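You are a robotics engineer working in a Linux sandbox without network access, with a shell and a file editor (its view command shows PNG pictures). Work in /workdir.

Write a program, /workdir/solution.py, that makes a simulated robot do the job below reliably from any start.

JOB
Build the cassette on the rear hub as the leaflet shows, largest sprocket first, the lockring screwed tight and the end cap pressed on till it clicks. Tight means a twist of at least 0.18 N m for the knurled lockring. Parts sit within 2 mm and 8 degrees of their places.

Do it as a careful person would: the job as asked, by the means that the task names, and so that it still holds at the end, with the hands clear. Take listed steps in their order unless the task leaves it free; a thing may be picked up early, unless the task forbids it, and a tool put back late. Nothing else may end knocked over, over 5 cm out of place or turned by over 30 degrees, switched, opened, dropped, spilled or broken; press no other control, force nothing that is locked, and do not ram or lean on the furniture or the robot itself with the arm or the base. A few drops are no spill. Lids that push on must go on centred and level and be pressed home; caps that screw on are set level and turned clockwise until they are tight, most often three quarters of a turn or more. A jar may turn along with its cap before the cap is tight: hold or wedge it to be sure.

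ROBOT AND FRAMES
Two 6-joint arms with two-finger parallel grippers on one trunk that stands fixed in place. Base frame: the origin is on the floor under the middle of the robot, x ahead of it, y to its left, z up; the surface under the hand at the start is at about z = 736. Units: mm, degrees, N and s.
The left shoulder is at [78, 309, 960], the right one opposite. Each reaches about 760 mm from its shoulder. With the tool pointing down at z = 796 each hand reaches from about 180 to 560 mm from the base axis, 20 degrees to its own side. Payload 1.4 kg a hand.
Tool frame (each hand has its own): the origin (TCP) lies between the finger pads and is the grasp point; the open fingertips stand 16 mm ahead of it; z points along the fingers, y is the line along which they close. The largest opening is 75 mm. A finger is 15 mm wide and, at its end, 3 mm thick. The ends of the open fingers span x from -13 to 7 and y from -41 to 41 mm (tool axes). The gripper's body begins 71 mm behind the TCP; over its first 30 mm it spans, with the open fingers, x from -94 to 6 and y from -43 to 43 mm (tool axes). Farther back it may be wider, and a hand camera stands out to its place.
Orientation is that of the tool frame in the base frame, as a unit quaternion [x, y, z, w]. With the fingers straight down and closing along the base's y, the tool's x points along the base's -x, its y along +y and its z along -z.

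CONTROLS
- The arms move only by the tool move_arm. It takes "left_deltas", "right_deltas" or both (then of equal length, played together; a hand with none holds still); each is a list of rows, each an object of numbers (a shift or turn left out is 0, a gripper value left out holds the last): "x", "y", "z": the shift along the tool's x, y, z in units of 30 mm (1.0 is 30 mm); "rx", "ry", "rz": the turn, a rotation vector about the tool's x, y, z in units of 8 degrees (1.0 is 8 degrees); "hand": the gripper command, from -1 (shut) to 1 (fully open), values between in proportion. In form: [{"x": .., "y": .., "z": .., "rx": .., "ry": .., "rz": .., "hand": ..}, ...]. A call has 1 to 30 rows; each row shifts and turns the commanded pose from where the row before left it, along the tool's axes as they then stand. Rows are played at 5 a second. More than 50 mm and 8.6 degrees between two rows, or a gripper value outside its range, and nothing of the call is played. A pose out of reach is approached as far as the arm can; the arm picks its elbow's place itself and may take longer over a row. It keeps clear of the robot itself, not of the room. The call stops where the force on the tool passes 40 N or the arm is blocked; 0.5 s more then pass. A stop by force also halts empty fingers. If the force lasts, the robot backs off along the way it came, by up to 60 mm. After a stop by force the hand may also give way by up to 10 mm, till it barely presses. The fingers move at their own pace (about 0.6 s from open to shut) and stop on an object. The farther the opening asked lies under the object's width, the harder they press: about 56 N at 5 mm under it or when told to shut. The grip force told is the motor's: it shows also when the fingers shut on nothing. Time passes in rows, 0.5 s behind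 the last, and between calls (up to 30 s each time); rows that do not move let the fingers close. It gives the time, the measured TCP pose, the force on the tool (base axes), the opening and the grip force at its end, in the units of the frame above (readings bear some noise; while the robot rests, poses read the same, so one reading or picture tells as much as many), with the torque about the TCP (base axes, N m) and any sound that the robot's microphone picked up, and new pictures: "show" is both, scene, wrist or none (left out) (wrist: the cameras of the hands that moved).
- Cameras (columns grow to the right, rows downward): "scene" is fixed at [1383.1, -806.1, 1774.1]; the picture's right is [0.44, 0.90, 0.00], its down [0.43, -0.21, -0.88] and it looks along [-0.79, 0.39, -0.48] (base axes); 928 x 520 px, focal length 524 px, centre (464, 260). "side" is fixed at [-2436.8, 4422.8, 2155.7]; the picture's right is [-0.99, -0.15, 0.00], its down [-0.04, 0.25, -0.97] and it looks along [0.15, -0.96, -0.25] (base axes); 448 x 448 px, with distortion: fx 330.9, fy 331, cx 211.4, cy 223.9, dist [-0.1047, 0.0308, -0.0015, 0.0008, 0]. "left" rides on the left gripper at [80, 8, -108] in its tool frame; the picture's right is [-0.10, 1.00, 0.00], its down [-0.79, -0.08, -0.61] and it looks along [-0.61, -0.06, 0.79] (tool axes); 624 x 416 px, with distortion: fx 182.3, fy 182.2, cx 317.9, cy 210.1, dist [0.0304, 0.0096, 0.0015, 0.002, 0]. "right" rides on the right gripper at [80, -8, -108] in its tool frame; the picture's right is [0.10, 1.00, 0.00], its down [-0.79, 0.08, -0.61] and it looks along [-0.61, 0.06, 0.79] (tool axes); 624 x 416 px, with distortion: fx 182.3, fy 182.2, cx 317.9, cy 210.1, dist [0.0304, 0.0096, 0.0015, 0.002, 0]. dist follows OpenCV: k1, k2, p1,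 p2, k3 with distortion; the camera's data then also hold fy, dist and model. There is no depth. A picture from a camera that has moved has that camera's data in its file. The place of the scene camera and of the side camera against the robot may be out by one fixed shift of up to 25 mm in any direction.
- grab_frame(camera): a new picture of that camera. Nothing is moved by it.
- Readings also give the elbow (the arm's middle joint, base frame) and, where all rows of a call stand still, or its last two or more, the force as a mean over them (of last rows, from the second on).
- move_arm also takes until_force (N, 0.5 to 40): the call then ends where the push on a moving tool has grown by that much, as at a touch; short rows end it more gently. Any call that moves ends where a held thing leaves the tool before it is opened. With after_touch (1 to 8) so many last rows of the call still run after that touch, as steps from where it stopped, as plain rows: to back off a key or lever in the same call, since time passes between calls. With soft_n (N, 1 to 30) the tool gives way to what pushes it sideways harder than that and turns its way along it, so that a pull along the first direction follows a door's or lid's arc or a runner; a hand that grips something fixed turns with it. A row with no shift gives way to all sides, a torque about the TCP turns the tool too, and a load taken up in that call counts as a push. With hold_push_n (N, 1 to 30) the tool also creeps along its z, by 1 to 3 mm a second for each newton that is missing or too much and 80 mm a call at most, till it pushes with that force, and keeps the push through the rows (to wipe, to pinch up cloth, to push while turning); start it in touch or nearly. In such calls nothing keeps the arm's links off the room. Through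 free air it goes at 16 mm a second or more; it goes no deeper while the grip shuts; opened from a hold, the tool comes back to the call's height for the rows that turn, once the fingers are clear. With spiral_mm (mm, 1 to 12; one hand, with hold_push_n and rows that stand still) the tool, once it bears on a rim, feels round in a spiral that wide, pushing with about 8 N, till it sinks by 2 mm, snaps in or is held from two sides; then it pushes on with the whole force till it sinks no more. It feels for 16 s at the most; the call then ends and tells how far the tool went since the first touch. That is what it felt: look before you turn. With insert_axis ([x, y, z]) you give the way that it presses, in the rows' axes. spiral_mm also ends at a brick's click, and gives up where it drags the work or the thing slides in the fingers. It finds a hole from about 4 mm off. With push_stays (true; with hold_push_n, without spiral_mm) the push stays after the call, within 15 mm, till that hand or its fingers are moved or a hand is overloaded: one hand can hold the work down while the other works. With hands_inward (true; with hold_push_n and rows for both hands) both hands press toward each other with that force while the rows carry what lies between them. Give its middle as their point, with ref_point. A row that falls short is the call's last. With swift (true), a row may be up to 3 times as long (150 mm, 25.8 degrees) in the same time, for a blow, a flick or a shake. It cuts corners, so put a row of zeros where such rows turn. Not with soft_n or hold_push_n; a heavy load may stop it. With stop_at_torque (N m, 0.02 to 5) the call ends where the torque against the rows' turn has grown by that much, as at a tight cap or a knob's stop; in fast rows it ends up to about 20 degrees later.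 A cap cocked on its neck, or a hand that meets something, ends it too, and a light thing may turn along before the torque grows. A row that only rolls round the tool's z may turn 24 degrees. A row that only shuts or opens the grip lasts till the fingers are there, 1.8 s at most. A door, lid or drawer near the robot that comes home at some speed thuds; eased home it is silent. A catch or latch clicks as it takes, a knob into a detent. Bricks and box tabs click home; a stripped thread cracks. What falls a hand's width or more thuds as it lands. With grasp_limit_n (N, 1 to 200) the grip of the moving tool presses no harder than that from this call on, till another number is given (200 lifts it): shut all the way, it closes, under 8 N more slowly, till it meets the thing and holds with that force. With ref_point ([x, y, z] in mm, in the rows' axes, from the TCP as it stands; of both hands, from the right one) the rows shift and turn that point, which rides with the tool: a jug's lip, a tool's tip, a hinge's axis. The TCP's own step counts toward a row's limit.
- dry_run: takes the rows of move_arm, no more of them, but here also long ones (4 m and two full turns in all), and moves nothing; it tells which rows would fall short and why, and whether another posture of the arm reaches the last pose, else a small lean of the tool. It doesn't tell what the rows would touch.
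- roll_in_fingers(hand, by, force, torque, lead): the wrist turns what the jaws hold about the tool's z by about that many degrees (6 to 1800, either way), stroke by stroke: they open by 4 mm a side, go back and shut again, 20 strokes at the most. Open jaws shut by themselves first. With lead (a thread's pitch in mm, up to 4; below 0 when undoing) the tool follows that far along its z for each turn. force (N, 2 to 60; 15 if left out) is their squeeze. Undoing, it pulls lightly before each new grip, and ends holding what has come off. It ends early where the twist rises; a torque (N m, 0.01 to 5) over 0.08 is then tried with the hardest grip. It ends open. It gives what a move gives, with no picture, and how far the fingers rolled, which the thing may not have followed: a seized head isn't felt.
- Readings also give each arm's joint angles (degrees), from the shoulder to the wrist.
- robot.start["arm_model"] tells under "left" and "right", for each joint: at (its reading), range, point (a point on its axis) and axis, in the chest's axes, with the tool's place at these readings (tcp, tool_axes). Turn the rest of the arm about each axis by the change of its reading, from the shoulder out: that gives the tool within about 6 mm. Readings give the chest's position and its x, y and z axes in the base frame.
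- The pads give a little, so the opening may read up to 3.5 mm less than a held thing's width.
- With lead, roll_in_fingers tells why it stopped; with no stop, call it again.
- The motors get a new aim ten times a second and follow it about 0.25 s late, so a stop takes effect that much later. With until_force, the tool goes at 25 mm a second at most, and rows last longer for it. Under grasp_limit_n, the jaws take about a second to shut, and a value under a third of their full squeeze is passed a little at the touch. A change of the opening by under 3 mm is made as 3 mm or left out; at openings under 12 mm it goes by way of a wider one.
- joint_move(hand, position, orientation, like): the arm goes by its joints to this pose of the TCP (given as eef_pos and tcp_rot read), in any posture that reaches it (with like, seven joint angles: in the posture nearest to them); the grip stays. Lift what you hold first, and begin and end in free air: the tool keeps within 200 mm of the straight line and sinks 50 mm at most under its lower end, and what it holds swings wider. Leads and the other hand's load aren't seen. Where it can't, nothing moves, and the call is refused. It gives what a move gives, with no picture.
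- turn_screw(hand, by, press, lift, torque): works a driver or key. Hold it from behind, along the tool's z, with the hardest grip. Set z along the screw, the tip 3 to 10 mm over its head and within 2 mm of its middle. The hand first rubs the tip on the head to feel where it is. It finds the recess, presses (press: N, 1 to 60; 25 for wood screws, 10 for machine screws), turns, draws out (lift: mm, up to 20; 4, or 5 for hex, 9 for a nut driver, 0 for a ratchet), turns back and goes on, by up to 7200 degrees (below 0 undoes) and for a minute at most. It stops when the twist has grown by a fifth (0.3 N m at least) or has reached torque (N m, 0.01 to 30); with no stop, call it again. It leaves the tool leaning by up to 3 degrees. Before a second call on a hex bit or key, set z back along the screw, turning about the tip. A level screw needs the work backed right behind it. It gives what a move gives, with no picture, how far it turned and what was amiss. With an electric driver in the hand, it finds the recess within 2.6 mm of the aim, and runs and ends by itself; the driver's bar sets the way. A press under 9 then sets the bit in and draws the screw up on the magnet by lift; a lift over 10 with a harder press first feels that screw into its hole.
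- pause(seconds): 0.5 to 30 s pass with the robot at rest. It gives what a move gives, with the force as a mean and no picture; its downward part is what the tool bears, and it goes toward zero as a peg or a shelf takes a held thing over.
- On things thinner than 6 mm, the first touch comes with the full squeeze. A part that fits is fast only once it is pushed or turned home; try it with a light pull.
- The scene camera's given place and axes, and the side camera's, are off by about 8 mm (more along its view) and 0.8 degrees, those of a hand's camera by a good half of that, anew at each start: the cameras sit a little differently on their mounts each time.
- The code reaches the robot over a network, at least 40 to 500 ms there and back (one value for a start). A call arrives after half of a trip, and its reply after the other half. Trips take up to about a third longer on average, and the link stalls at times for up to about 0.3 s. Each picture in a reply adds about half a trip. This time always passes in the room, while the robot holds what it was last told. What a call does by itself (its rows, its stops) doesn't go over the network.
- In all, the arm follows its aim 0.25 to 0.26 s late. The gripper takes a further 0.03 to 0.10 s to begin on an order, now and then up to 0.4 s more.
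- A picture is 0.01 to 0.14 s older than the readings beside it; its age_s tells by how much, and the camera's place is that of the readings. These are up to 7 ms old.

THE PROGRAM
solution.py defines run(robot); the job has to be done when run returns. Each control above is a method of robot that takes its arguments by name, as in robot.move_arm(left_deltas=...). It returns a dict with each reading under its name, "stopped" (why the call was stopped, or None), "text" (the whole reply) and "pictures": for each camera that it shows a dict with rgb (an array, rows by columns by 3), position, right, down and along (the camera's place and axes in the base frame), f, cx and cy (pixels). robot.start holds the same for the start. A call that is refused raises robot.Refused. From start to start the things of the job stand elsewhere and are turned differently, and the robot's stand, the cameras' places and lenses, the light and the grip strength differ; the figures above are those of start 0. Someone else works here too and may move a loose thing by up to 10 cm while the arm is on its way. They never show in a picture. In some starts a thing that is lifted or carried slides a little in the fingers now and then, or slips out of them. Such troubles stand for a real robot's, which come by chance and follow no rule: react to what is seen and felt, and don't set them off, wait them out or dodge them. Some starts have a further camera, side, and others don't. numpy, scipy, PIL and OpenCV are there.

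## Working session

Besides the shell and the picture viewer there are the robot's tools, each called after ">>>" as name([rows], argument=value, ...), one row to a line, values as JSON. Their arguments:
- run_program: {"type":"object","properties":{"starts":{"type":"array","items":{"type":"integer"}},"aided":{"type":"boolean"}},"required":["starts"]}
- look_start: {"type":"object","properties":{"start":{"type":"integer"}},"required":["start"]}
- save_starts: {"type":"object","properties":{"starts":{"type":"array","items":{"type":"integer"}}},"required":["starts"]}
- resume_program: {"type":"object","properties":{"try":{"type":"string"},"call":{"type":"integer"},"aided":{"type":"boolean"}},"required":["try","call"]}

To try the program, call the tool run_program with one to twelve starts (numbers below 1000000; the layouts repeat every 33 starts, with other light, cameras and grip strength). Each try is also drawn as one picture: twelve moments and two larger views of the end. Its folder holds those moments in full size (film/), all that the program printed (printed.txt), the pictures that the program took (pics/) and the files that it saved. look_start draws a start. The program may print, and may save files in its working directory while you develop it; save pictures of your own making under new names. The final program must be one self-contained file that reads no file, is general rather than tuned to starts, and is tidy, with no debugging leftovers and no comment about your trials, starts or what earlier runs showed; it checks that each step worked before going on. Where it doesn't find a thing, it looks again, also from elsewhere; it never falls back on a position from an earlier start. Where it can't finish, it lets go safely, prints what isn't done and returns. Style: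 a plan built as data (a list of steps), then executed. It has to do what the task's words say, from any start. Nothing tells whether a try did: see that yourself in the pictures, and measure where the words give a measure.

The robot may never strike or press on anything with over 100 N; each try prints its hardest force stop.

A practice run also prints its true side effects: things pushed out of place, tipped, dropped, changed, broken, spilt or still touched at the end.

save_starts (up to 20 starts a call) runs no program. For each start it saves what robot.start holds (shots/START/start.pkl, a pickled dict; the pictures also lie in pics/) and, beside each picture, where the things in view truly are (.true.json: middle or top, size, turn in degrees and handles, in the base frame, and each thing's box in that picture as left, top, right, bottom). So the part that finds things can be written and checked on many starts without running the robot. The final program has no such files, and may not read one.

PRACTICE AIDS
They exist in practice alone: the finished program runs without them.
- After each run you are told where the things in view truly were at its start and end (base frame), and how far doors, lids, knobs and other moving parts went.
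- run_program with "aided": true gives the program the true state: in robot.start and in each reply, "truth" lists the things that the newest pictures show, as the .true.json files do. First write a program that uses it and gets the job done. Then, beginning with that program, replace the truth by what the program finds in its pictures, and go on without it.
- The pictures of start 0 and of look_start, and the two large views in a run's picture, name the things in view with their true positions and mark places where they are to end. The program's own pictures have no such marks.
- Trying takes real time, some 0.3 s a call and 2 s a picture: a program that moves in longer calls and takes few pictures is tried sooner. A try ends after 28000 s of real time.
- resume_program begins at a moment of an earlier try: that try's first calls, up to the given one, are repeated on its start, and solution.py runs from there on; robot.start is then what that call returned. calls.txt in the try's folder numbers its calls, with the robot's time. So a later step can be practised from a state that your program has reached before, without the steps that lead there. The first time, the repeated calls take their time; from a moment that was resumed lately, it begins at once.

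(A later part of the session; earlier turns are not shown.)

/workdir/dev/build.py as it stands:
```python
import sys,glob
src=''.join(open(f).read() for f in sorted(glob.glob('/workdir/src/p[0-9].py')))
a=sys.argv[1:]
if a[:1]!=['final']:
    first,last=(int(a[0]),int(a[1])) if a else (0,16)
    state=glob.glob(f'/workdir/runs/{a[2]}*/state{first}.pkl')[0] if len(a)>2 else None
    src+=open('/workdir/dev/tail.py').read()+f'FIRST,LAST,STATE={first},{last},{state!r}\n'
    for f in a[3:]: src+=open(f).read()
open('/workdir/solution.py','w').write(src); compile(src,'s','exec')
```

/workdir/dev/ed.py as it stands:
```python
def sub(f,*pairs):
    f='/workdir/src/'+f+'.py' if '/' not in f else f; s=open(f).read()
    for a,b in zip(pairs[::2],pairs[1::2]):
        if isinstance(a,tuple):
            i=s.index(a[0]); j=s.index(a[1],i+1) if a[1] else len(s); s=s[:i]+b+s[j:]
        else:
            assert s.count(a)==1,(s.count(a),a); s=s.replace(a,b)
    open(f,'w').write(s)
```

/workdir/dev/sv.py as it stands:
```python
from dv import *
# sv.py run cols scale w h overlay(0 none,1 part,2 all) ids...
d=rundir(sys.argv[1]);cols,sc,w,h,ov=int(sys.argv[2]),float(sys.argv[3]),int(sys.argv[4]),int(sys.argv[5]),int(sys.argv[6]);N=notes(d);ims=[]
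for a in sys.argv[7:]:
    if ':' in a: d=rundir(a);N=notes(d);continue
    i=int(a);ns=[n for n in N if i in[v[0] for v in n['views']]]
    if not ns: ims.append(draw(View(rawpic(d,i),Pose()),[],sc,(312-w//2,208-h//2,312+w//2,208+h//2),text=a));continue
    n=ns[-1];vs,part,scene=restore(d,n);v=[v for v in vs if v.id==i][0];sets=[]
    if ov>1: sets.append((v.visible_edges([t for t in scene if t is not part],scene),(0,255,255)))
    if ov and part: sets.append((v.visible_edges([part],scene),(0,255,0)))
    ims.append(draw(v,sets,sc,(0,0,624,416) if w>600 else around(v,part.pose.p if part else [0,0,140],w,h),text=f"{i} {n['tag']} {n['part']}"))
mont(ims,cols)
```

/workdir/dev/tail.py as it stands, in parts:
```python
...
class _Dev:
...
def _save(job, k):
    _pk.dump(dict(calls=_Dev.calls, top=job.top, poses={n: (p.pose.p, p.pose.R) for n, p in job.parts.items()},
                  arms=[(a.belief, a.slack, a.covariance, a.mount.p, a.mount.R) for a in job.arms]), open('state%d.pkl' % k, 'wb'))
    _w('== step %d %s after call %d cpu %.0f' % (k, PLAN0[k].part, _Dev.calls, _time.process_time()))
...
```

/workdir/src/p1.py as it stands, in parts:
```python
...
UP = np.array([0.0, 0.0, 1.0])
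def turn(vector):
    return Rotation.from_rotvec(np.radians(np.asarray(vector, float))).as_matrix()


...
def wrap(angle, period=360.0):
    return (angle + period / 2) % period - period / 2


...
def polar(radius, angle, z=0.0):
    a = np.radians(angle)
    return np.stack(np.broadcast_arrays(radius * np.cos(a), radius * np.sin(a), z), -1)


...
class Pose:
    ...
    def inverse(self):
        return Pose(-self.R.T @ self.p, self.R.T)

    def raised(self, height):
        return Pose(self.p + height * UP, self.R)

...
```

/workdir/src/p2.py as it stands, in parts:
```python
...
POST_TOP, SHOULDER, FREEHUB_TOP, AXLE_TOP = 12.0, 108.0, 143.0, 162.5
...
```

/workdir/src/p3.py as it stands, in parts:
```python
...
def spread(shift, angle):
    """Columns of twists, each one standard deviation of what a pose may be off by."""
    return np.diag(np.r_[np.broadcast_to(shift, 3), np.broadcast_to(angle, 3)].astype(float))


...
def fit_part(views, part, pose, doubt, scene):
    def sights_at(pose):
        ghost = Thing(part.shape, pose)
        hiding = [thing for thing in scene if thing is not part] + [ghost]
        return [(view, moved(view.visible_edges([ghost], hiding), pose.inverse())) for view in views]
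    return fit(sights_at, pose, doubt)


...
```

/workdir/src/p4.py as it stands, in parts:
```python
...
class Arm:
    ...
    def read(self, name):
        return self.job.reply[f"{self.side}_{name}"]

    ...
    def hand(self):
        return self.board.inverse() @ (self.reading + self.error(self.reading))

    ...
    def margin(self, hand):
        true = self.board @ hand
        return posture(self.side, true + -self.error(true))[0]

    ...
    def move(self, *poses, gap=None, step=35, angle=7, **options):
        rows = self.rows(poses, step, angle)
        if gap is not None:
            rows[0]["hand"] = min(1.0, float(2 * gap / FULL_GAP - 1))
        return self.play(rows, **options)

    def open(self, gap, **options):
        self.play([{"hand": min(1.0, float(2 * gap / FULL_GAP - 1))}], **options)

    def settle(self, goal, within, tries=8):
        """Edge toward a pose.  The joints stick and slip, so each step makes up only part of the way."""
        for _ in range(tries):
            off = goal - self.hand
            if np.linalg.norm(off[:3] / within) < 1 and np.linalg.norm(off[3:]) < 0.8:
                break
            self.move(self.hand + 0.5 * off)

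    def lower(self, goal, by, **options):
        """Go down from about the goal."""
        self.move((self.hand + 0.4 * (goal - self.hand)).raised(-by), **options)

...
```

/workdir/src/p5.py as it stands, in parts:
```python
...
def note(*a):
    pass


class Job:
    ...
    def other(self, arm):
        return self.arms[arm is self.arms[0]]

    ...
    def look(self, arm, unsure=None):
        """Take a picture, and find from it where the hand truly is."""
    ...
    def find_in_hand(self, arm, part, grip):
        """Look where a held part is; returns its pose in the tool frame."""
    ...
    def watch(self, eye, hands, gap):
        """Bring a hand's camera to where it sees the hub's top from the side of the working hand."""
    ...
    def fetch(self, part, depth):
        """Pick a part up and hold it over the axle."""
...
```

>>> run_program(starts=[1,2,3,12], aided=true)

```text
start 1: the program ran to its end; ended at 698 s after 888 calls; force stops 0; side effects: none; picture: runs/011_start1/film.png
truly, at the start (base frame, mm): thick spacer middle [464.0, -163.0, 774.0], turned -96.0 degrees; seventeen tooth sprocket middle [612.0, 310.0, 773.0], turned -65.0 degrees; thin spacer middle [377.0, -74.0, 774.0], turned -96.0 degrees; sixteen tooth sprocket middle [421.0, 328.0, 773.0], turned -88.0 degrees; thin spacer middle [370.0, -154.0, 774.0], turned -96.0 degrees; fifteen tooth sprocket middle [508.0, 230.0, 773.0], turned -111.0 degrees; thin spacer middle [362.0, -234.0, 774.0], turned -96.0 degrees; fourteen tooth sprocket middle [404.0, 149.0, 773.0], turned -134.0 degrees; thin spacer middle [456.0, -243.0, 774.0], turned -96.0 degrees; thirteen tooth sprocket middle [595.0, 131.0, 773.0], turned -157.0 degrees; thin spacer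 middle [551.0, -252.0, 774.0], turned -96.0 degrees; twelve tooth sprocket middle [517.0, 319.0, 773.0], turned -180.0 degrees; thin spacer middle [559.0, -172.0, 774.0], turned -96.0 degrees; eleven tooth sprocket middle [412.0, 239.0, 773.0], turned 157.0 degrees; knurled lockring middle [472.0, -83.0, 775.0], turned -6.0 degrees; axle end cap middle [566.0, -92.0, 775.0], turned -6.0 degrees
truly, at the end (base frame, mm): thick spacer middle [493.0, 30.0, 870.0], turned -72.0 degrees; seventeen tooth sprocket middle [493.0, 30.0, 873.0], turned -95.0 degrees; thin spacer middle [493.0, 30.0, 876.0], turned -93.0 degrees; sixteen tooth sprocket middle [493.0, 30.0, 878.0], turned -96.0 degrees; thin spacer middle [493.0, 30.0, 900.0], turned -83.0 degrees; fifteen tooth sprocket middle [493.0, 30.0, 883.0], turned -156.0 degrees; thin spacer middle [493.0, 30.0, 881.0], turned -73.0 degrees; fourteen tooth sprocket middle [493.0, 30.0, 888.0], turned -156.0 degrees; thin spacer middle [493.0, 30.0, 895.0], turned -62.0 degrees; thirteen tooth sprocket middle [493.0, 30.0, 893.0], turned -156.0 degrees; thin spacer middle [493.0, 30.0, 885.0], turned -62.0 degrees; twelve tooth sprocket middle [493.0, 30.0, 897.0], turned 144.0 degrees; thin spacer middle [493.0, 30.0, 890.0], turned -73.0 degrees; eleven tooth sprocket middle [493.0, 30.0, 902.0], turned 144.0 degrees; knurled lockring middle [472.0, -83.0, 775.0], turned -5.0 degrees; axle end cap middle [566.0, -92.0, 775.0], turned -5.0 degrees

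start 2: the program ran to its end; ended at 667 s after 767 calls; force stops 0; side effects: none; picture: runs/011_start2/film.png
truly, at the start (base frame, mm): thick spacer middle [450.0, -101.0, 758.0], turned -83.0 degrees; seventeen tooth sprocket middle [494.0, 393.0, 756.0], turned -52.0 degrees; thin spacer middle [346.0, -33.0, 757.0], turned -83.0 degrees; sixteen tooth sprocket middle [304.0, 370.0, 756.0], turned -75.0 degrees; thin spacer middle [355.0, -112.0, 757.0], turned -83.0 degrees; fifteen tooth sprocket middle [410.0, 292.0, 756.0], turned -98.0 degrees; thin spacer middle [365.0, -192.0, 757.0], turned -83.0 degrees; fourteen tooth sprocket middle [325.0, 191.0, 756.0], turned -121.0 degrees; thin spacer middle [459.0, -180.0, 757.0], turned -83.0 degrees; thirteen tooth sprocket middle [515.0, 214.0, 756.0], turned -144.0 degrees; thin spacer middle [553.0, -169.0, 757.0], turned -83.0 degrees; twelve tooth sprocket middle [399.0, 381.0, 756.0], turned -167.0 degrees; thin spacer middle [544.0, -90.0, 757.0], turned -83.0 degrees; eleven tooth sprocket middle [314.0, 281.0, 756.0], turned 170.0 degrees; knurled lockring middle [440.0, -22.0, 758.0], turned 7.0 degrees; axle end cap middle [535.0, -10.0, 758.0], turned 7.0 degrees
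truly, at the end (base frame, mm): seventeen tooth sprocket middle [437.0, 94.0, 857.0], turned -83.0 degrees; sixteen tooth sprocket middle [437.0, 94.0, 862.0], turned -143.0 degrees; thin spacer middle [437.0, 94.0, 883.0], turned -73.0 degrees; fifteen tooth sprocket middle [437.0, 94.0, 866.0], turned -143.0 degrees; fourteen tooth sprocket middle [437.0, 94.0, 871.0], turned -143.0 degrees; thin spacer middle [437.0, 94.0, 878.0], turned -53.0 degrees; thirteen tooth sprocket middle [437.0, 94.0, 876.0], turned -143.0 degrees; twelve tooth sprocket middle [437.0, 94.0, 881.0], turned 157.0 degrees; eleven tooth sprocket middle [437.0, 94.0, 886.0], turned 156.0 degrees; knurled lockring middle [440.0, -22.0, 758.0], turned 7.0 degrees; axle end cap middle [535.0, -10.0, 758.0], turned 7.0 degrees; freehub stand middle [437.0, 94.0, 825.0], turned -83.0 degrees; cassette kit board middle [427.0, 93.0, 755.0], turned -83.0 degrees; cassette leaflet middle [704.0, 207.0, 864.0], turned -83.0 degrees; folded blue t-shirt middle [664.0, -350.0, 783.0], turned -83.0 degrees; folded blue t-shirt middle [665.0, -349.0, 762.0], turned -82.0 degrees

start 3: the program ran to its end; ended at 703 s after 753 calls; force stops 0; side effects: none; picture: runs/011_start3/film.png
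truly, at the start (base frame, mm): thick spacer middle [453.0, -67.0, 762.0], turned -83.0 degrees; seventeen tooth sprocket middle [500.0, 426.0, 761.0], turned -52.0 degrees; thin spacer middle [350.0, 1.0, 762.0], turned -83.0 degrees; sixteen tooth sprocket middle [309.0, 404.0, 761.0], turned -75.0 degrees; thin spacer middle [359.0, -78.0, 762.0], turned -83.0 degrees; fifteen tooth sprocket middle [414.0, 326.0, 761.0], turned -98.0 degrees; thin spacer middle [368.0, -158.0, 762.0], turned -83.0 degrees; fourteen tooth sprocket middle [329.0, 226.0, 761.0], turned -121.0 degrees; thin spacer middle [463.0, -147.0, 762.0], turned -83.0 degrees; thirteen tooth sprocket middle [520.0, 247.0, 761.0], turned -144.0 degrees; thin spacer middle [557.0, -136.0, 762.0], turned -83.0 degrees; twelve tooth sprocket middle [404.0, 415.0, 761.0], turned -167.0 degrees; thin spacer middle [548.0, -56.0, 762.0], turned -83.0 degrees; eleven tooth sprocket middle [319.0, 315.0, 761.0], turned 170.0 degrees; knurled lockring middle [444.0, 12.0, 763.0], turned 7.0 degrees; axle end cap middle [539.0, 23.0, 763.0], turned 7.0 degrees
truly, at the end (base frame, mm): seventeen tooth sprocket middle [441.0, 128.0, 861.0], turned -83.0 degrees; sixteen tooth sprocket middle [441.0, 127.0, 866.0], turned -143.0 degrees; thin spacer middle [441.0, 128.0, 888.0], turned -70.0 degrees; fifteen tooth sprocket middle [441.0, 128.0, 871.0], turned -143.0 degrees; fourteen tooth sprocket middle [441.0, 128.0, 876.0], turned -143.0 degrees; thin spacer middle [441.0, 128.0, 883.0], turned -51.0 degrees; thirteen tooth sprocket middle [441.0, 128.0, 881.0], turned -143.0 degrees; twelve tooth sprocket middle [441.0, 128.0, 885.0], turned 156.0 degrees; eleven tooth sprocket middle [441.0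, 128.0, 890.0], turned 156.0 degrees; knurled lockring middle [444.0, 12.0, 763.0], turned 7.0 degrees; axle end cap middle [539.0, 23.0, 763.0], turned 7.0 degrees; freehub stand middle [441.0, 128.0, 829.0], turned -83.0 degrees; cassette kit board middle [431.0, 126.0, 760.0], turned -83.0 degrees; cassette leaflet middle [745.0, 131.0, 869.0], turned -95.0 degrees; folded blue t-shirt middle [667.0, -317.0, 788.0], turned -83.0 degrees; folded blue t-shirt middle [668.0, -316.0, 767.0], turned -82.0 degrees

start 12: the program ran to its end; ended at 772 s after 689 calls; force stops 0; side effects: none; picture: runs/011_start12/film.png
truly, at the start (base frame, mm): thick spacer middle [444.0, -43.0, 767.0], turned -85.0 degrees; seventeen tooth sprocket middle [501.0, 450.0, 766.0], turned -54.0 degrees; thin spacer middle [342.0, 28.0, 767.0], turned -85.0 degrees; sixteen tooth sprocket middle [310.0, 432.0, 766.0], turned -77.0 degrees; thin spacer middle [349.0, -51.0, 767.0], turned -85.0 degrees; fifteen tooth sprocket middle [414.0, 351.0, 766.0], turned -100.0 degrees; thin spacer middle [357.0, -131.0, 767.0], turned -85.0 degrees; fourteen tooth sprocket middle [326.0, 253.0, 766.0], turned -123.0 degrees; thin spacer middle [451.0, -122.0, 767.0], turned -85.0 degrees; thirteen tooth sprocket middle [518.0, 270.0, 766.0], turned -146.0 degrees; thin spacer middle [546.0, -114.0, 767.0], turned -85.0 degrees; twelve tooth sprocket middle [406.0, 441.0, 766.0], turned -169.0 degrees; thin spacer middle [538.0, -34.0, 767.0], turned -85.0 degrees; eleven tooth sprocket middle [318.0, 343.0, 766.0], turned 168.0 degrees; knurled lockring middle [437.0, 37.0, 768.0], turned 5.0 degrees; axle end cap middle [531.0, 46.0, 768.0], turned 5.0 degrees
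truly, at the end (base frame, mm): seventeen tooth sprocket middle [436.0, 153.0, 866.0], turned -84.0 degrees; sixteen tooth sprocket middle [436.0, 152.0, 871.0], turned -145.0 degrees; thin spacer middle [436.0, 153.0, 893.0], turned -71.0 degrees; fifteen tooth sprocket middle [436.0, 153.0, 876.0], turned -145.0 degrees; fourteen tooth sprocket middle [436.0, 152.0, 881.0], turned -145.0 degrees; thin spacer middle [436.0, 153.0, 888.0], turned -61.0 degrees; thirteen tooth sprocket middle [436.0, 152.0, 886.0], turned -144.0 degrees; twelve tooth sprocket middle [436.0, 152.0, 890.0], turned 155.0 degrees; eleven tooth sprocket middle [436.0, 152.0, 895.0], turned 155.0 degrees; knurled lockring middle [437.0, 37.0, 768.0], turned 5.0 degrees; axle end cap middle [531.0, 46.0, 768.0], turned 5.0 degrees; freehub stand middle [436.0, 153.0, 835.0], turned -85.0 degrees; cassette kit board middle [426.0, 152.0, 765.0], turned -85.0 degrees; cassette leaflet middle [744.0, 256.0, 874.0], turned -86.0 degrees; folded blue t-shirt middle [652.0, -297.0, 793.0], turned -85.0 degrees; folded blue t-shirt middle [653.0, -296.0, 772.0], turned -84.0 degrees
```

```bash
cd /workdir/runs; for d in 011_*; do echo $d; grep '^seated\|^!!\|LOST' $d/log.txt | cut -c1-100; grep '^   c' $d/log.txt | grep -v 'g[0-9.]*/[0-9]*  *$' | cut -c1-250 | head -8; done
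```

```text
011_start1
seated thick spacer (#21,#22) 0.62 [-0.2 -0.4 -1.4 1.7 1.7 0.0]
seated sprocket 17 (#41,#42) 0.73 [-0.1 0.0 0.3 0.2 -0.4 0.3]
seated thin spacer 1 (#56,#57) 0.62 [0.1 -0.3 -1.3 1.5 1.9 -0.0]
seated sprocket 16 (#74,#75) 0.69 [0.1 0.3 0.2 0.2 -0.4 -0.2]
seated thin spacer 2 (#96,#97) 0.62 [0.3 0.2 -1.4 1.3 1.3 -0.0]
seated sprocket 15 (#114,#115) 0.67 [-0.1 0.1 -0.1 -0.1 -0.2 0.1]
seated thin spacer 3 (#128,#129) 0.62 [0.3 0.2 -1.5 1.4 1.2 -0.0]
seated sprocket 14 (#143,#144) 0.66 [0.3 -0.1 -0.3 0.2 -0.3 -0.1]
seated thin spacer 4 (#163,#164) 0.63 [0.5 0.2 -1.3 1.8 1.5 -0.0]
seated sprocket 13 (#182,#183) 0.68 [0.1 -0.1 -0.3 0.3 -0.4 -0.0]
seated thin spacer 5 (#200,#201) 0.64 [0.2 0.1 -1.6 0.3 1.5 -0.0]
seated sprocket 12 (#214,#215) 0.65 [0.2 0.1 -0.7 -0.3 0.3 -0.2]
seated thin spacer 6 (#231,#232) 0.64 [0.5 0.1 -1.9 0.1 1.8 -0.0]
seated sprocket 11 (#251,#252) 0.65 [-0.1 -0.1 -0.6 -0.1 0.3 -0.3]
011_start12
seated thick spacer (#21,#22) 0.64 [-0.3 0.3 -0.6 1.7 -0.1 -0.0]
seated sprocket 17 (#37,#38) 0.74 [0.4 0.2 -0.1 0.7 -0.3 0.2]
seated thin spacer 1 (#53,#54) 0.64 [0.2 0.3 -0.7 1.3 0.4 -0.0]
seated sprocket 16 (#75,#76) 0.70 [0.2 -0.0 -0.2 0.3 -0.0 -0.1]
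seated thin spacer 2 (#90,#91) 0.66 [0.1 0.3 -0.8 0.3 0.1 0.0]
seated sprocket 15 (#105,#106) 0.71 [-0.2 0.1 -0.2 -0.1 -0.4 -0.1]
seated thin spacer 3 (#136,#137) 0.65 [0.1 0.1 -0.9 1.0 -0.3 -0.0]
seated sprocket 14 (#149,#150) 0.71 [-0.1 0.1 -0.3 -0.1 -0.4 0.0]
seated thin spacer 4 (#163,#164) 0.61 [-0.4 0.2 -1.0 0.6 0.1 -0.0]
seated sprocket 13 (#176,#177) 0.70 [0.1 -0.1 -0.3 0.1 -0.5 0.7]
seated thin spacer 5 (#190,#191) 0.60 [0.3 0.4 -0.9 1.4 -0.1 -0.0]
seated sprocket 12 (#205,#206) 0.66 [0.1 -0.2 -0.4 -0.2 0.1 -0.2]
seated thin spacer 6 (#222,#223) 0.64 [0.1 0.4 -0.8 0.6 0.6 0.0]
seated sprocket 11 (#234,#235) 0.68 [0.0 -0.1 -0.8 -0.1 0.6 -0.6]
011_start2
seated thick spacer (#30,#31) 0.67 [0.2 -0.1 0.1 -1.2 -0.2 0.0]
seated sprocket 17 (#47,#48) 0.72 [-0.0 -0.0 -0.2 0.2 -0.0 0.4]
seated thin spacer 1 (#62,#63) 0.68 [0.2 0.2 -0.8 2.2 0.1 -0.0]
seated sprocket 16 (#77,#78) 0.70 [-0.0 0.2 -0.3 -0.0 0.2 0.2]
seated thin spacer 2 (#90,#91) 0.65 [0.5 -0.1 -1.1 2.0 0.4 -0.0]
seated sprocket 15 (#106,#107) 0.69 [0.1 -0.0 -0.1 -0.1 -0.6 0.1]
seated thin spacer 3 (#119,#120) 0.65 [0.5 0.1 -1.2 1.7 -0.0 -0.0]
seated sprocket 14 (#136,#137) 0.69 [0.1 0.1 -0.3 -0.1 -0.2 -0.0]
seated thin spacer 4 (#157,#158) 0.66 [-0.0 0.1 -1.3 1.5 0.5 0.0]
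seated sprocket 13 (#171,#172) 0.70 [0.1 -0.1 -0.5 -0.2 -0.1 -0.0]
seated thin spacer 5 (#185,#186) 0.66 [0.4 0.2 -1.4 1.2 1.6 -0.0]
seated sprocket 12 (#202,#203) 0.67 [0.1 0.2 -0.5 -0.1 -0.4 0.1]
seated thin spacer 6 (#223,#224) 0.64 [0.2 -0.1 -0.9 0.1 0.8 0.0]
seated sprocket 11 (#234,#235) 0.69 [-0.0 -0.1 -0.6 -0.4 0.1 -0.4]
011_start3
seated thick spacer (#23,#24) 0.68 [-0.0 -0.2 -0.4 -0.8 1.1 -0.0]
seated sprocket 17 (#38,#39) 0.73 [0.3 0.0 0.0 0.3 -0.2 0.1]
seated thin spacer 1 (#53,#54) 0.66 [-0.0 -0.3 -0.5 0.2 0.5 -0.0]
seated sprocket 16 (#66,#67) 0.73 [0.1 -0.2 -0.2 -0.1 -0.1 0.2]
seated thin spacer 2 (#85,#86) 0.61 [0.3 -0.1 -1.0 0.8 -0.1 0.0]
seated sprocket 15 (#98,#99) 0.70 [0.2 0.5 -0.3 0.0 -0.1 0.8]
seated thin spacer 3 (#118,#119) 0.58 [0.1 -0.1 -1.1 1.4 -0.1 0.0]
seated sprocket 14 (#136,#137) 0.68 [0.2 -0.0 -0.3 0.2 -0.3 0.1]
seated thin spacer 4 (#153,#154) 0.68 [0.4 0.3 -1.1 0.6 -0.6 -0.0]
seated sprocket 13 (#166,#167) 0.71 [0.1 0.3 -0.6 -0.2 0.2 0.5]
seated thin spacer 5 (#185,#186) 0.56 [0.1 0.4 -1.3 1.4 -1.5 0.0]
seated sprocket 12 (#199,#200) 0.68 [0.0 0.3 -0.6 -0.1 -0.2 0.1]
seated thin spacer 6 (#216,#217) 0.61 [-0.2 0.2 -0.7 0.0 0.4 0.0]
seated sprocket 11 (#233,#234) 0.72 [0.2 -0.1 -0.7 -0.1 0.2 -0.1]
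```

```bash
cd /workdir/dev; grep '== step 14' ../runs/011_*/log.txt; python -c "
import json;T=json.load(open('../shots/0/pics/000_scene.true.json'));[print(t) for t in T['things'][-2:]]"; python - <<'E'
from ed import sub
sub('p2','post, 3.15)','post, 3.0)','if high - low > 3:','if high - low >= 3:')
sub('p5',('    def stack(','        arm.open(width + 10)'),'''    def thread(self, part, grasp, mouth, release):
        """Bring a held part over the shaft that it meets at the height mouth, and down to release."""
        arm, grip, _, yaw = grasp

        def goal(z):
            return Pose(z * UP, turn(yaw * UP)) @ grip.inverse()
        grip = self.find_in_hand(arm, part, grip)
        low = max(release, mouth - 4)
        for attempt in range(4):
            arm.move(goal(mouth + 4), step=15)
            for _ in range(4):
                arm.settle(goal(mouth + 2.5), (0.4, 0.4, 1.5))
                grip = self.find_in_hand(arm, part, grip)
                if np.hypot(*part.pose.p[:2]) < 0.7 and abs(wrap(part.pose.yaw - yaw)) < 1:
                    break
            arm.lower(goal(part.pose.p[2]), part.pose.p[2] - low + 0.5, step=1.5)
            for _ in range(3):
                grip = self.find_in_hand(arm, part, grip)
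                threaded = part.pose.p[2] < max(mouth - 2, release + 0.6) and np.hypot(*part.pose.p[:2]) < 1
                if threaded:
                    break
                middle = goal(part.pose.p[2] - 0.7)
                arm.move(*[middle + np.r_[polar(1.2, a), 0, 0, 2 * np.sin(np.radians(1.5 * a))]
                           for a in range(0, 720, 60)], middle)
            if threaded:
                break
        if release < low:
            arm.move(goal(release), step=4, until_force=15)
            grip = self.find_in_hand(arm, part, grip)
        return grip

    def stack(self, part):
        depth = np.clip(FREEHUB_TOP - self.top + part.height / 2 - 2.5, 3.5, 7)
        arm, grip, width, yaw = grasp = self.fetch(part, depth)
        release = self.top + max(0, depth - part.height / 2 - 3 * bool(part.teeth))
        self.thread(part, grasp, FREEHUB_TOP, release)

        def goal(z):
            return Pose(z * UP, turn(yaw * UP))
''','Pose(middle + part.height / 2 * UP,','Pose(middle + max(part.height / 2, part.height - 3) * UP,',
'above = pick.raised(depth + part.height / 2 + 4)','above = pick.raised(depth + 6)')
E
cat > x_l.py <<'E'

def screw_on(self, part):
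    self.top = 143.45
    arm, grip, width, yaw = grasp = self.fetch(part, 4)
    grip = self.thread(part, grasp, AXLE_TOP + 5, 151)
    goal = lambda z, y=0: Pose(z * UP, turn((yaw + y) * UP)) @ grip.inverse()
    note('margins', [int(arm.margin(goal(146, y))) for y in range(-90, 91, 10)])
    for i in range(6):
        arm.lower(goal(part.pose.p[2]), 2, step=1)
        grip = self.find_in_hand(arm, part, grip)
    arm.open(width + 10)
    arm.move(arm.hand.raised(25))
    views = [self.look(eye, part) for eye in (arm, self.other(arm))]
    part.pose, support = fit_part(views, part, part.pose, spread((0.5, 0.5, 2), (1, 1, 0)), self.scene)
    note("seated", part, views, support, part.pose, [t for t in _Dev.truth if 'lock' in t['name'] or 'eleven' in t['name']])
    _save(self, 15)
Job.screw_on = screw_on
E
python build.py 14 15 011_start1/ x_l.py 2>&1 | tail -1; sed -i 's#{a\[2\]}\*/state#{a[2]}/state#' build.py; python build.py 14 15 011_start1 x_l.py
```

```text
../runs/011_start1/log.txt:== step 14 lockring after call 888 cpu 26
../runs/011_start12/log.txt:== step 14 lockring after call 689 cpu 25
../runs/011_start2/log.txt:== step 14 lockring after call 767 cpu 24
../runs/011_start3/log.txt:== step 14 lockring after call 753 cpu 25
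{'name': 'knurled lockring', 'centre': [484.0, -121.0, 762.0], 'size': [39.0, 39.0, 13.0], 'yaw': -4.0, 'tilt': 0, 'foot_top_z': [756.0, 769.0], 'box': [531, 370, 545, 381]}
{'name': 'axle end cap', 'centre': [579.0, -127.0, 762.0], 'size': [21.0, 21.0, 14.0], 'yaw': -4.0, 'tilt': 0, 'foot_top_z': [756.0, 769.0], 'box': [552, 395, 560, 404]}
IndexError: list index out of range
```

>>> resume_program(try="011_start1", call=888, aided=true)

```text
start 1: the program ran to its end; ended at 756 s after 84 calls; force stops 0; side effects: none; picture: runs/012_start1/film.png
truly, at the start (base frame, mm): thick spacer middle [464.0, -163.0, 774.0], turned -96.0 degrees; seventeen tooth sprocket middle [612.0, 310.0, 773.0], turned -65.0 degrees; thin spacer middle [377.0, -74.0, 774.0], turned -96.0 degrees; sixteen tooth sprocket middle [421.0, 328.0, 773.0], turned -88.0 degrees; thin spacer middle [370.0, -154.0, 774.0], turned -96.0 degrees; fifteen tooth sprocket middle [508.0, 230.0, 773.0], turned -111.0 degrees; thin spacer middle [362.0, -234.0, 774.0], turned -96.0 degrees; fourteen tooth sprocket middle [404.0, 149.0, 773.0], turned -134.0 degrees; thin spacer middle [456.0, -243.0, 774.0], turned -96.0 degrees; thirteen tooth sprocket middle [595.0, 131.0, 773.0], turned -157.0 degrees; thin spacer middle [551.0, -252.0, 774.0], turned -96.0 degrees; twelve tooth sprocket middle [517.0, 319.0, 773.0], turned -180.0 degrees; thin spacer middle [559.0, -172.0, 774.0], turned -96.0 degrees; eleven tooth sprocket middle [412.0, 239.0, 773.0], turned 157.0 degrees; knurled lockring middle [472.0, -83.0, 775.0], turned -6.0 degrees; axle end cap middle [566.0, -92.0, 775.0], turned -6.0 degrees
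truly, at the end (base frame, mm): thick spacer middle [493.0, 30.0, 870.0], turned -72.0 degrees; seventeen tooth sprocket middle [493.0, 30.0, 873.0], turned -95.0 degrees; thin spacer middle [493.0, 30.0, 876.0], turned -93.0 degrees; sixteen tooth sprocket middle [493.0, 30.0, 878.0], turned -96.0 degrees; thin spacer middle [493.0, 30.0, 900.0], turned -83.0 degrees; fifteen tooth sprocket middle [493.0, 30.0, 883.0], turned -156.0 degrees; thin spacer middle [493.0, 30.0, 881.0], turned -73.0 degrees; fourteen tooth sprocket middle [493.0, 30.0, 888.0], turned -156.0 degrees; thin spacer middle [493.0, 30.0, 895.0], turned -62.0 degrees; thirteen tooth sprocket middle [493.0, 30.0, 893.0], turned -156.0 degrees; thin spacer middle [493.0, 30.0, 885.0], turned -62.0 degrees; twelve tooth sprocket middle [493.0, 30.0, 897.0], turned 144.0 degrees; thin spacer middle [493.0, 30.0, 890.0], turned -73.0 degrees; eleven tooth sprocket middle [493.0, 30.0, 902.0], turned 144.0 degrees; knurled lockring middle [493.0, 30.0, 909.0], turned 7.0 degrees; axle end cap middle [566.0, -92.0, 775.0], turned -5.0 degrees
```

```bash
cd /workdir/runs; d=$(ls -d 0* | tail -1); echo $d; grep -v '^look' $d/log.txt | cut -c1-400 | awk '/^margins/{m=1} m||!/^   c/'
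```

```text
012_start1
grasp lockring right tilt 30 headings 30.00 42.85
onpost lockring (#2) 0.64 [-0.2 0.4 0.0 0.0 0.0 0.0]
closed 37.20 39.00 52.60 [-0.3 -0.1 0.0 -0.0 0.2 -0.0]
watch 224.29 (50,240,42,10)
held lockring (#6,#7) 0.64 0.64 [2.0 -2.2 182.7 -0.4 0.1] 0.00 slip [0.4 0.2 -0.5 -0.0 0.2 0.0]
held lockring (#8,#9) 0.66 0.66 [-0.8 0.7 170.7 -0.1 0.2] 0.00 slip [0.1 0.6 -0.3 0.0 0.2 -0.0]
held lockring (#10,#11) 0.67 0.68 [0.1 -0.0 169.7 -0.2 0.2] 0.00 slip [0.0 -0.2 -0.0 -0.0 0.2 0.0]
held lockring (#12,#13) 0.70 0.70 [-0.4 -0.4 162.5 -0.3 0.5] 0.00 slip [-0.0 -0.1 0.1 -0.1 0.1 0.1]
held lockring (#14,#15) 0.70 0.70 [0.1 -0.1 150.6 0.2 0.1] 0.00 slip [0.0 -0.1 0.3 -0.1 -0.3 0.0]
margins (-12,-12,-12,-12,5,17,24,28,31,32,31,28,24,17,5,-12,-12,-12,-12)
   c951 t746 r 3r  p[490.5 29.9 930.6] F[1.8 1.9 1.1] M[-0.05, 0.03, 0.01] g37.2/52  
held lockring (#16,#17) 0.70 0.70 [0.5 0.2 150.3 0.4 -0.1] 0.00 slip [-0.2 -0.1 0.2 0.0 -0.2 -0.0]
   c954 t747 r 3r  p[489.9 30.3 927.9] F[-1.1 -0.2 0.2] M[-0.07, -0.04, 0.03] g37.2/51  
held lockring (#18,#19) 0.75 0.76 [0.2 0.2 147.2 0.4 -0.1] 0.00 slip [-0.1 -0.2 0.1 -0.0 0.0 0.0]
   c957 t749 r 2r  p[490.0 30.0 927.7] F[5.1 3.9 4.4] M[-0.16, 0.06, 0.01] g37.2/51  
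held lockring (#20,#21) 0.76 0.77 [0.2 0.1 147.2 0.5 -0.1] 0.00 slip [0.1 -0.1 -0.1 -0.0 0.1 0.0]
   c960 t750 r 2r  p[489.6 30.0 926.9] F[-4.6 -3.2 -0.9] M[-0.1, -0.08, 0.02] g37.2/52  
held lockring (#22,#23) 0.76 0.77 [0.3 0.1 147.3 0.5 -0.1] 0.00 slip [0.0 0.0 0.0 -0.1 0.2 0.1]
   c963 t751 r 2r  p[489.5 30.1 926.8] F[1.8 0.4 5.2] M[0.05, 0.12, 0.04] g37.2/52  
held lockring (#24,#25) 0.76 0.76 [0.2 0.2 147.2 0.1 0.1] 0.00 slip [-0.0 0.0 0.1 -0.0 0.0 0.0]
   c966 t753 r 3r  p[489.8 30.0 926.4] F[1.9 1.7 8.3] M[-0.01, 0.11, 0.03] g37.2/52  
held lockring (#26,#27) 0.76 0.76 [0.3 0.1 147.2 0.3 0.0] 0.00 slip [-0.0 -0.0 -0.0 -0.0 0.1 0.0]
   c969 t755 r 1r  p[489.7 29.7 926.8] F[2.8 0.9 1.1] M[-0.01, 0.05, 0.01] g49.0/0  
   c970 t756 r 1r  p[491.0 31.1 948.0] F[-5.8 -4.4 -2.8] M[0.06, -0.01, 0.03] g49.0/0  
seated lockring (#28,#29) 0.77 [  0.06   0.16 147.22   0.36   0.01 -77.06] ({'name': 'eleven tooth sprocket', 'centre': [493.0, 30.0, 902.0], 'size': [48.0, 48.0, 2.0], 'yaw': 144.0, 'tilt': 0, 'foot_top_z': [901.0, 903.0]},{'name': 'knurled lockring', 'centre': [493.0, 30.0, 909.0], 'size': [39.0, 39.0, 13.0], 'yaw': 7.0, 'tilt': 0, 'foot_top_z': [902.0, 915.0]})
== step 15 end cap after call 972 cpu 4
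```

```bash
cd /workdir/dev; python sv.py 12 4 5 90 70 1 2 6 7 10 11 26 27 28 29; cat > x_l.py <<'E'

def tr(*names): return [(t['name'][:6], t['centre'], t['yaw'], t['tilt']) for t in _Dev.truth if any(n in t['name'] for n in names)]
def screw_on(self, part):
    self.top = 143.45
    arm, grip, width, yaw = grasp = self.fetch(part, 4)
    grip = self.thread(part, grasp, AXLE_TOP + 5, 151)
    goal = lambda z, y=0: Pose(z * UP, turn((yaw + y) * UP)) @ grip.inverse()
    self.watch(self.other(arm), [goal(147, y) for y in (0, -40, -20, 20, 40)], width + 10)
    arm.move(*[goal(151, y) for y in range(5, 41, 5)])
    arm.settle(goal(150, 40), (0.5, 0.5, 1))
    arm.lower(goal(150, 40), 5, step=1)
    z = 146
    for k in range(25):
        stop = arm.move(*[goal(z, y) for y in range(35, -41, -5)], stop_at_torque=0.3)
        self.find_in_hand(arm, part, grip)
        note('stroke', k, stop, arm.read('moment'), tr('lock', 'eleven'))
        z = part.pose.p[2]
        if stop: break
        arm.open(width + 10)
        arm.move(*[goal(z + 1, y) for y in range(-34, 41, 6)])
        self.look(arm)
        arm.settle(goal(z, 40), 0.8)
        arm.open(0)
        z -= 0.7
    for i in range(14):
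        arm.move(Pose(R=turn([0, 0, -2])) @ arm.hand)
        self.look(arm)
        note('more', (arm.hand @ grip).yaw, arm.read('moment'), tr('lock', 'eleven'))
        if abs(arm.read('moment')[2]) > 1: break
    arm.open(width + 10)
    arm.move(arm.hand.raised(25))
    views = [self.look(eye, part) for eye in (arm, self.other(arm))]
    part.pose, support = fit_part(views, part, part.pose, spread((0.5, 0.5, 2), (1, 1, 0)), self.scene)
    note("seated", part, views, support, part.pose, tr('lock', 'eleven'))
def press_on(self, part):
    arm, grip, width, yaw = grasp = self.fetch(part, 6)
    grip = self.thread(part, grasp, AXLE_TOP, AXLE_TOP - 2)
    goal = lambda z, y=0: Pose(z * UP, turn((yaw + y) * UP)) @ grip.inverse()
    for i in range(12):
        stop = arm.lower(goal(part.pose.p[2]), 2.5, step=1)
        grip = self.find_in_hand(arm, part, grip)
        note('press', stop, arm.read('ft_force'), tr('cap'))
        if stop or arm.read('ft_force')[2] > 33: break
    arm.open(width + 10)
    arm.move(arm.hand.raised(25))
    views = [self.look(eye, part) for eye in (arm, self.other(arm))]
    part.pose, support = fit_part(views, part, part.pose, spread((0.5, 0.5, 2), (1, 1, 0)), self.scene)
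    note("seated", part, views, support, part.pose, tr('lock', 'cap'))
Job.screw_on = screw_on; Job.press_on = press_on
E
python build.py 14 16 011_start1 x_l.py
```

```text
(no output)
```

View /workdir/v/a.png

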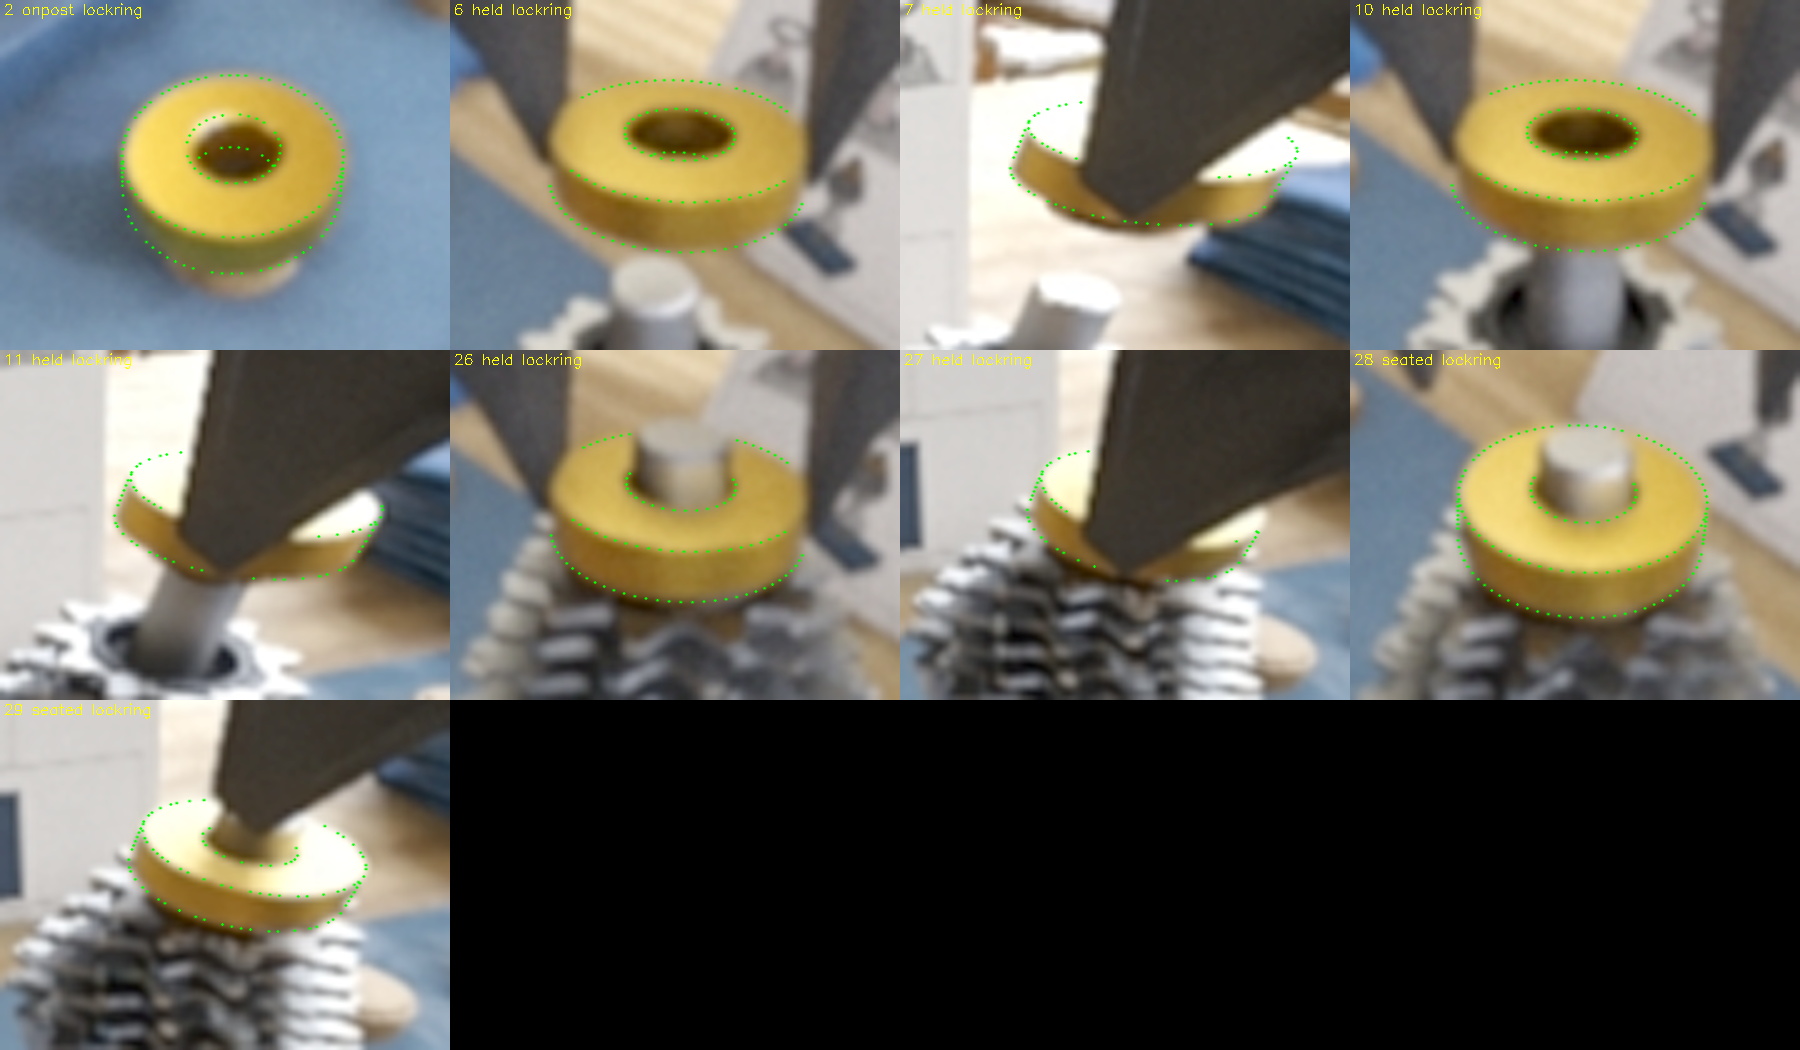

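>>> resume_program(try="011_start1", call=888, aided=true)

```text
start 1: the program ran to its end; ended at 989 s after 328 calls; force stops 0; side effects: cassette lockring is still touched; picture: runs/013_start1/film.png
truly, at the start (base frame, mm): thick spacer middle [464.0, -163.0, 774.0], turned -96.0 degrees; seventeen tooth sprocket middle [612.0, 310.0, 773.0], turned -65.0 degrees; thin spacer middle [377.0, -74.0, 774.0], turned -96.0 degrees; sixteen tooth sprocket middle [421.0, 328.0, 773.0], turned -88.0 degrees; thin spacer middle [370.0, -154.0, 774.0], turned -96.0 degrees; fifteen tooth sprocket middle [508.0, 230.0, 773.0], turned -111.0 degrees; thin spacer middle [362.0, -234.0, 774.0], turned -96.0 degrees; fourteen tooth sprocket middle [404.0, 149.0, 773.0], turned -134.0 degrees; thin spacer middle [456.0, -243.0, 774.0], turned -96.0 degrees; thirteen tooth sprocket middle [595.0, 131.0, 773.0], turned -157.0 degrees; thin spacer middle [551.0, -252.0, 774.0], turned -96.0 degrees; twelve tooth sprocket middle [517.0, 319.0, 773.0], turned -180.0 degrees; thin spacer middle [559.0, -172.0, 774.0], turned -96.0 degrees; eleven tooth sprocket middle [412.0, 239.0, 773.0], turned 157.0 degrees; knurled lockring middle [472.0, -83.0, 775.0], turned -6.0 degrees; axle end cap middle [566.0, -92.0, 775.0], turned -6.0 degrees
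truly, at the end (base frame, mm): seventeen tooth sprocket middle [493.0, 30.0, 873.0], turned -96.0 degrees; sixteen tooth sprocket middle [493.0, 30.0, 878.0], turned -97.0 degrees; thin spacer middle [493.0, 30.0, 900.0], turned -82.0 degrees; fifteen tooth sprocket middle [493.0, 30.0, 883.0], turned -156.0 degrees; fourteen tooth sprocket middle [493.0, 30.0, 888.0], turned -156.0 degrees; thin spacer middle [493.0, 30.0, 895.0], turned -62.0 degrees; thirteen tooth sprocket middle [493.0, 30.0, 893.0], turned -156.0 degrees; twelve tooth sprocket middle [493.0, 30.0, 897.0], turned 145.0 degrees; eleven tooth sprocket middle [492.0, 33.0, 904.0], turned -10.0 degrees; knurled lockring middle [493.0, 30.0, 907.0], turned 33.0 degrees; axle end cap middle [492.0, 30.0, 924.0], turned -5.0 degrees; freehub stand middle [493.0, 30.0, 841.0], turned -96.0 degrees; cassette kit board middle [483.0, 31.0, 772.0], turned -96.0 degrees; cassette leaflet middle [787.0, 17.0, 881.0], turned -98.0 degrees; blue t-shirt middle [722.0, 508.0, 780.0], its own corners (two of the hem, then the upper outer ends) [[644.0, 509.0, 750.0], [717.0, 512.0, 750.0], [763.0, 403.0, 749.0], [676.0, 589.0, 749.0]], the middle of its top edge [804.0, 476.0, 753.0], 20% lying open
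```

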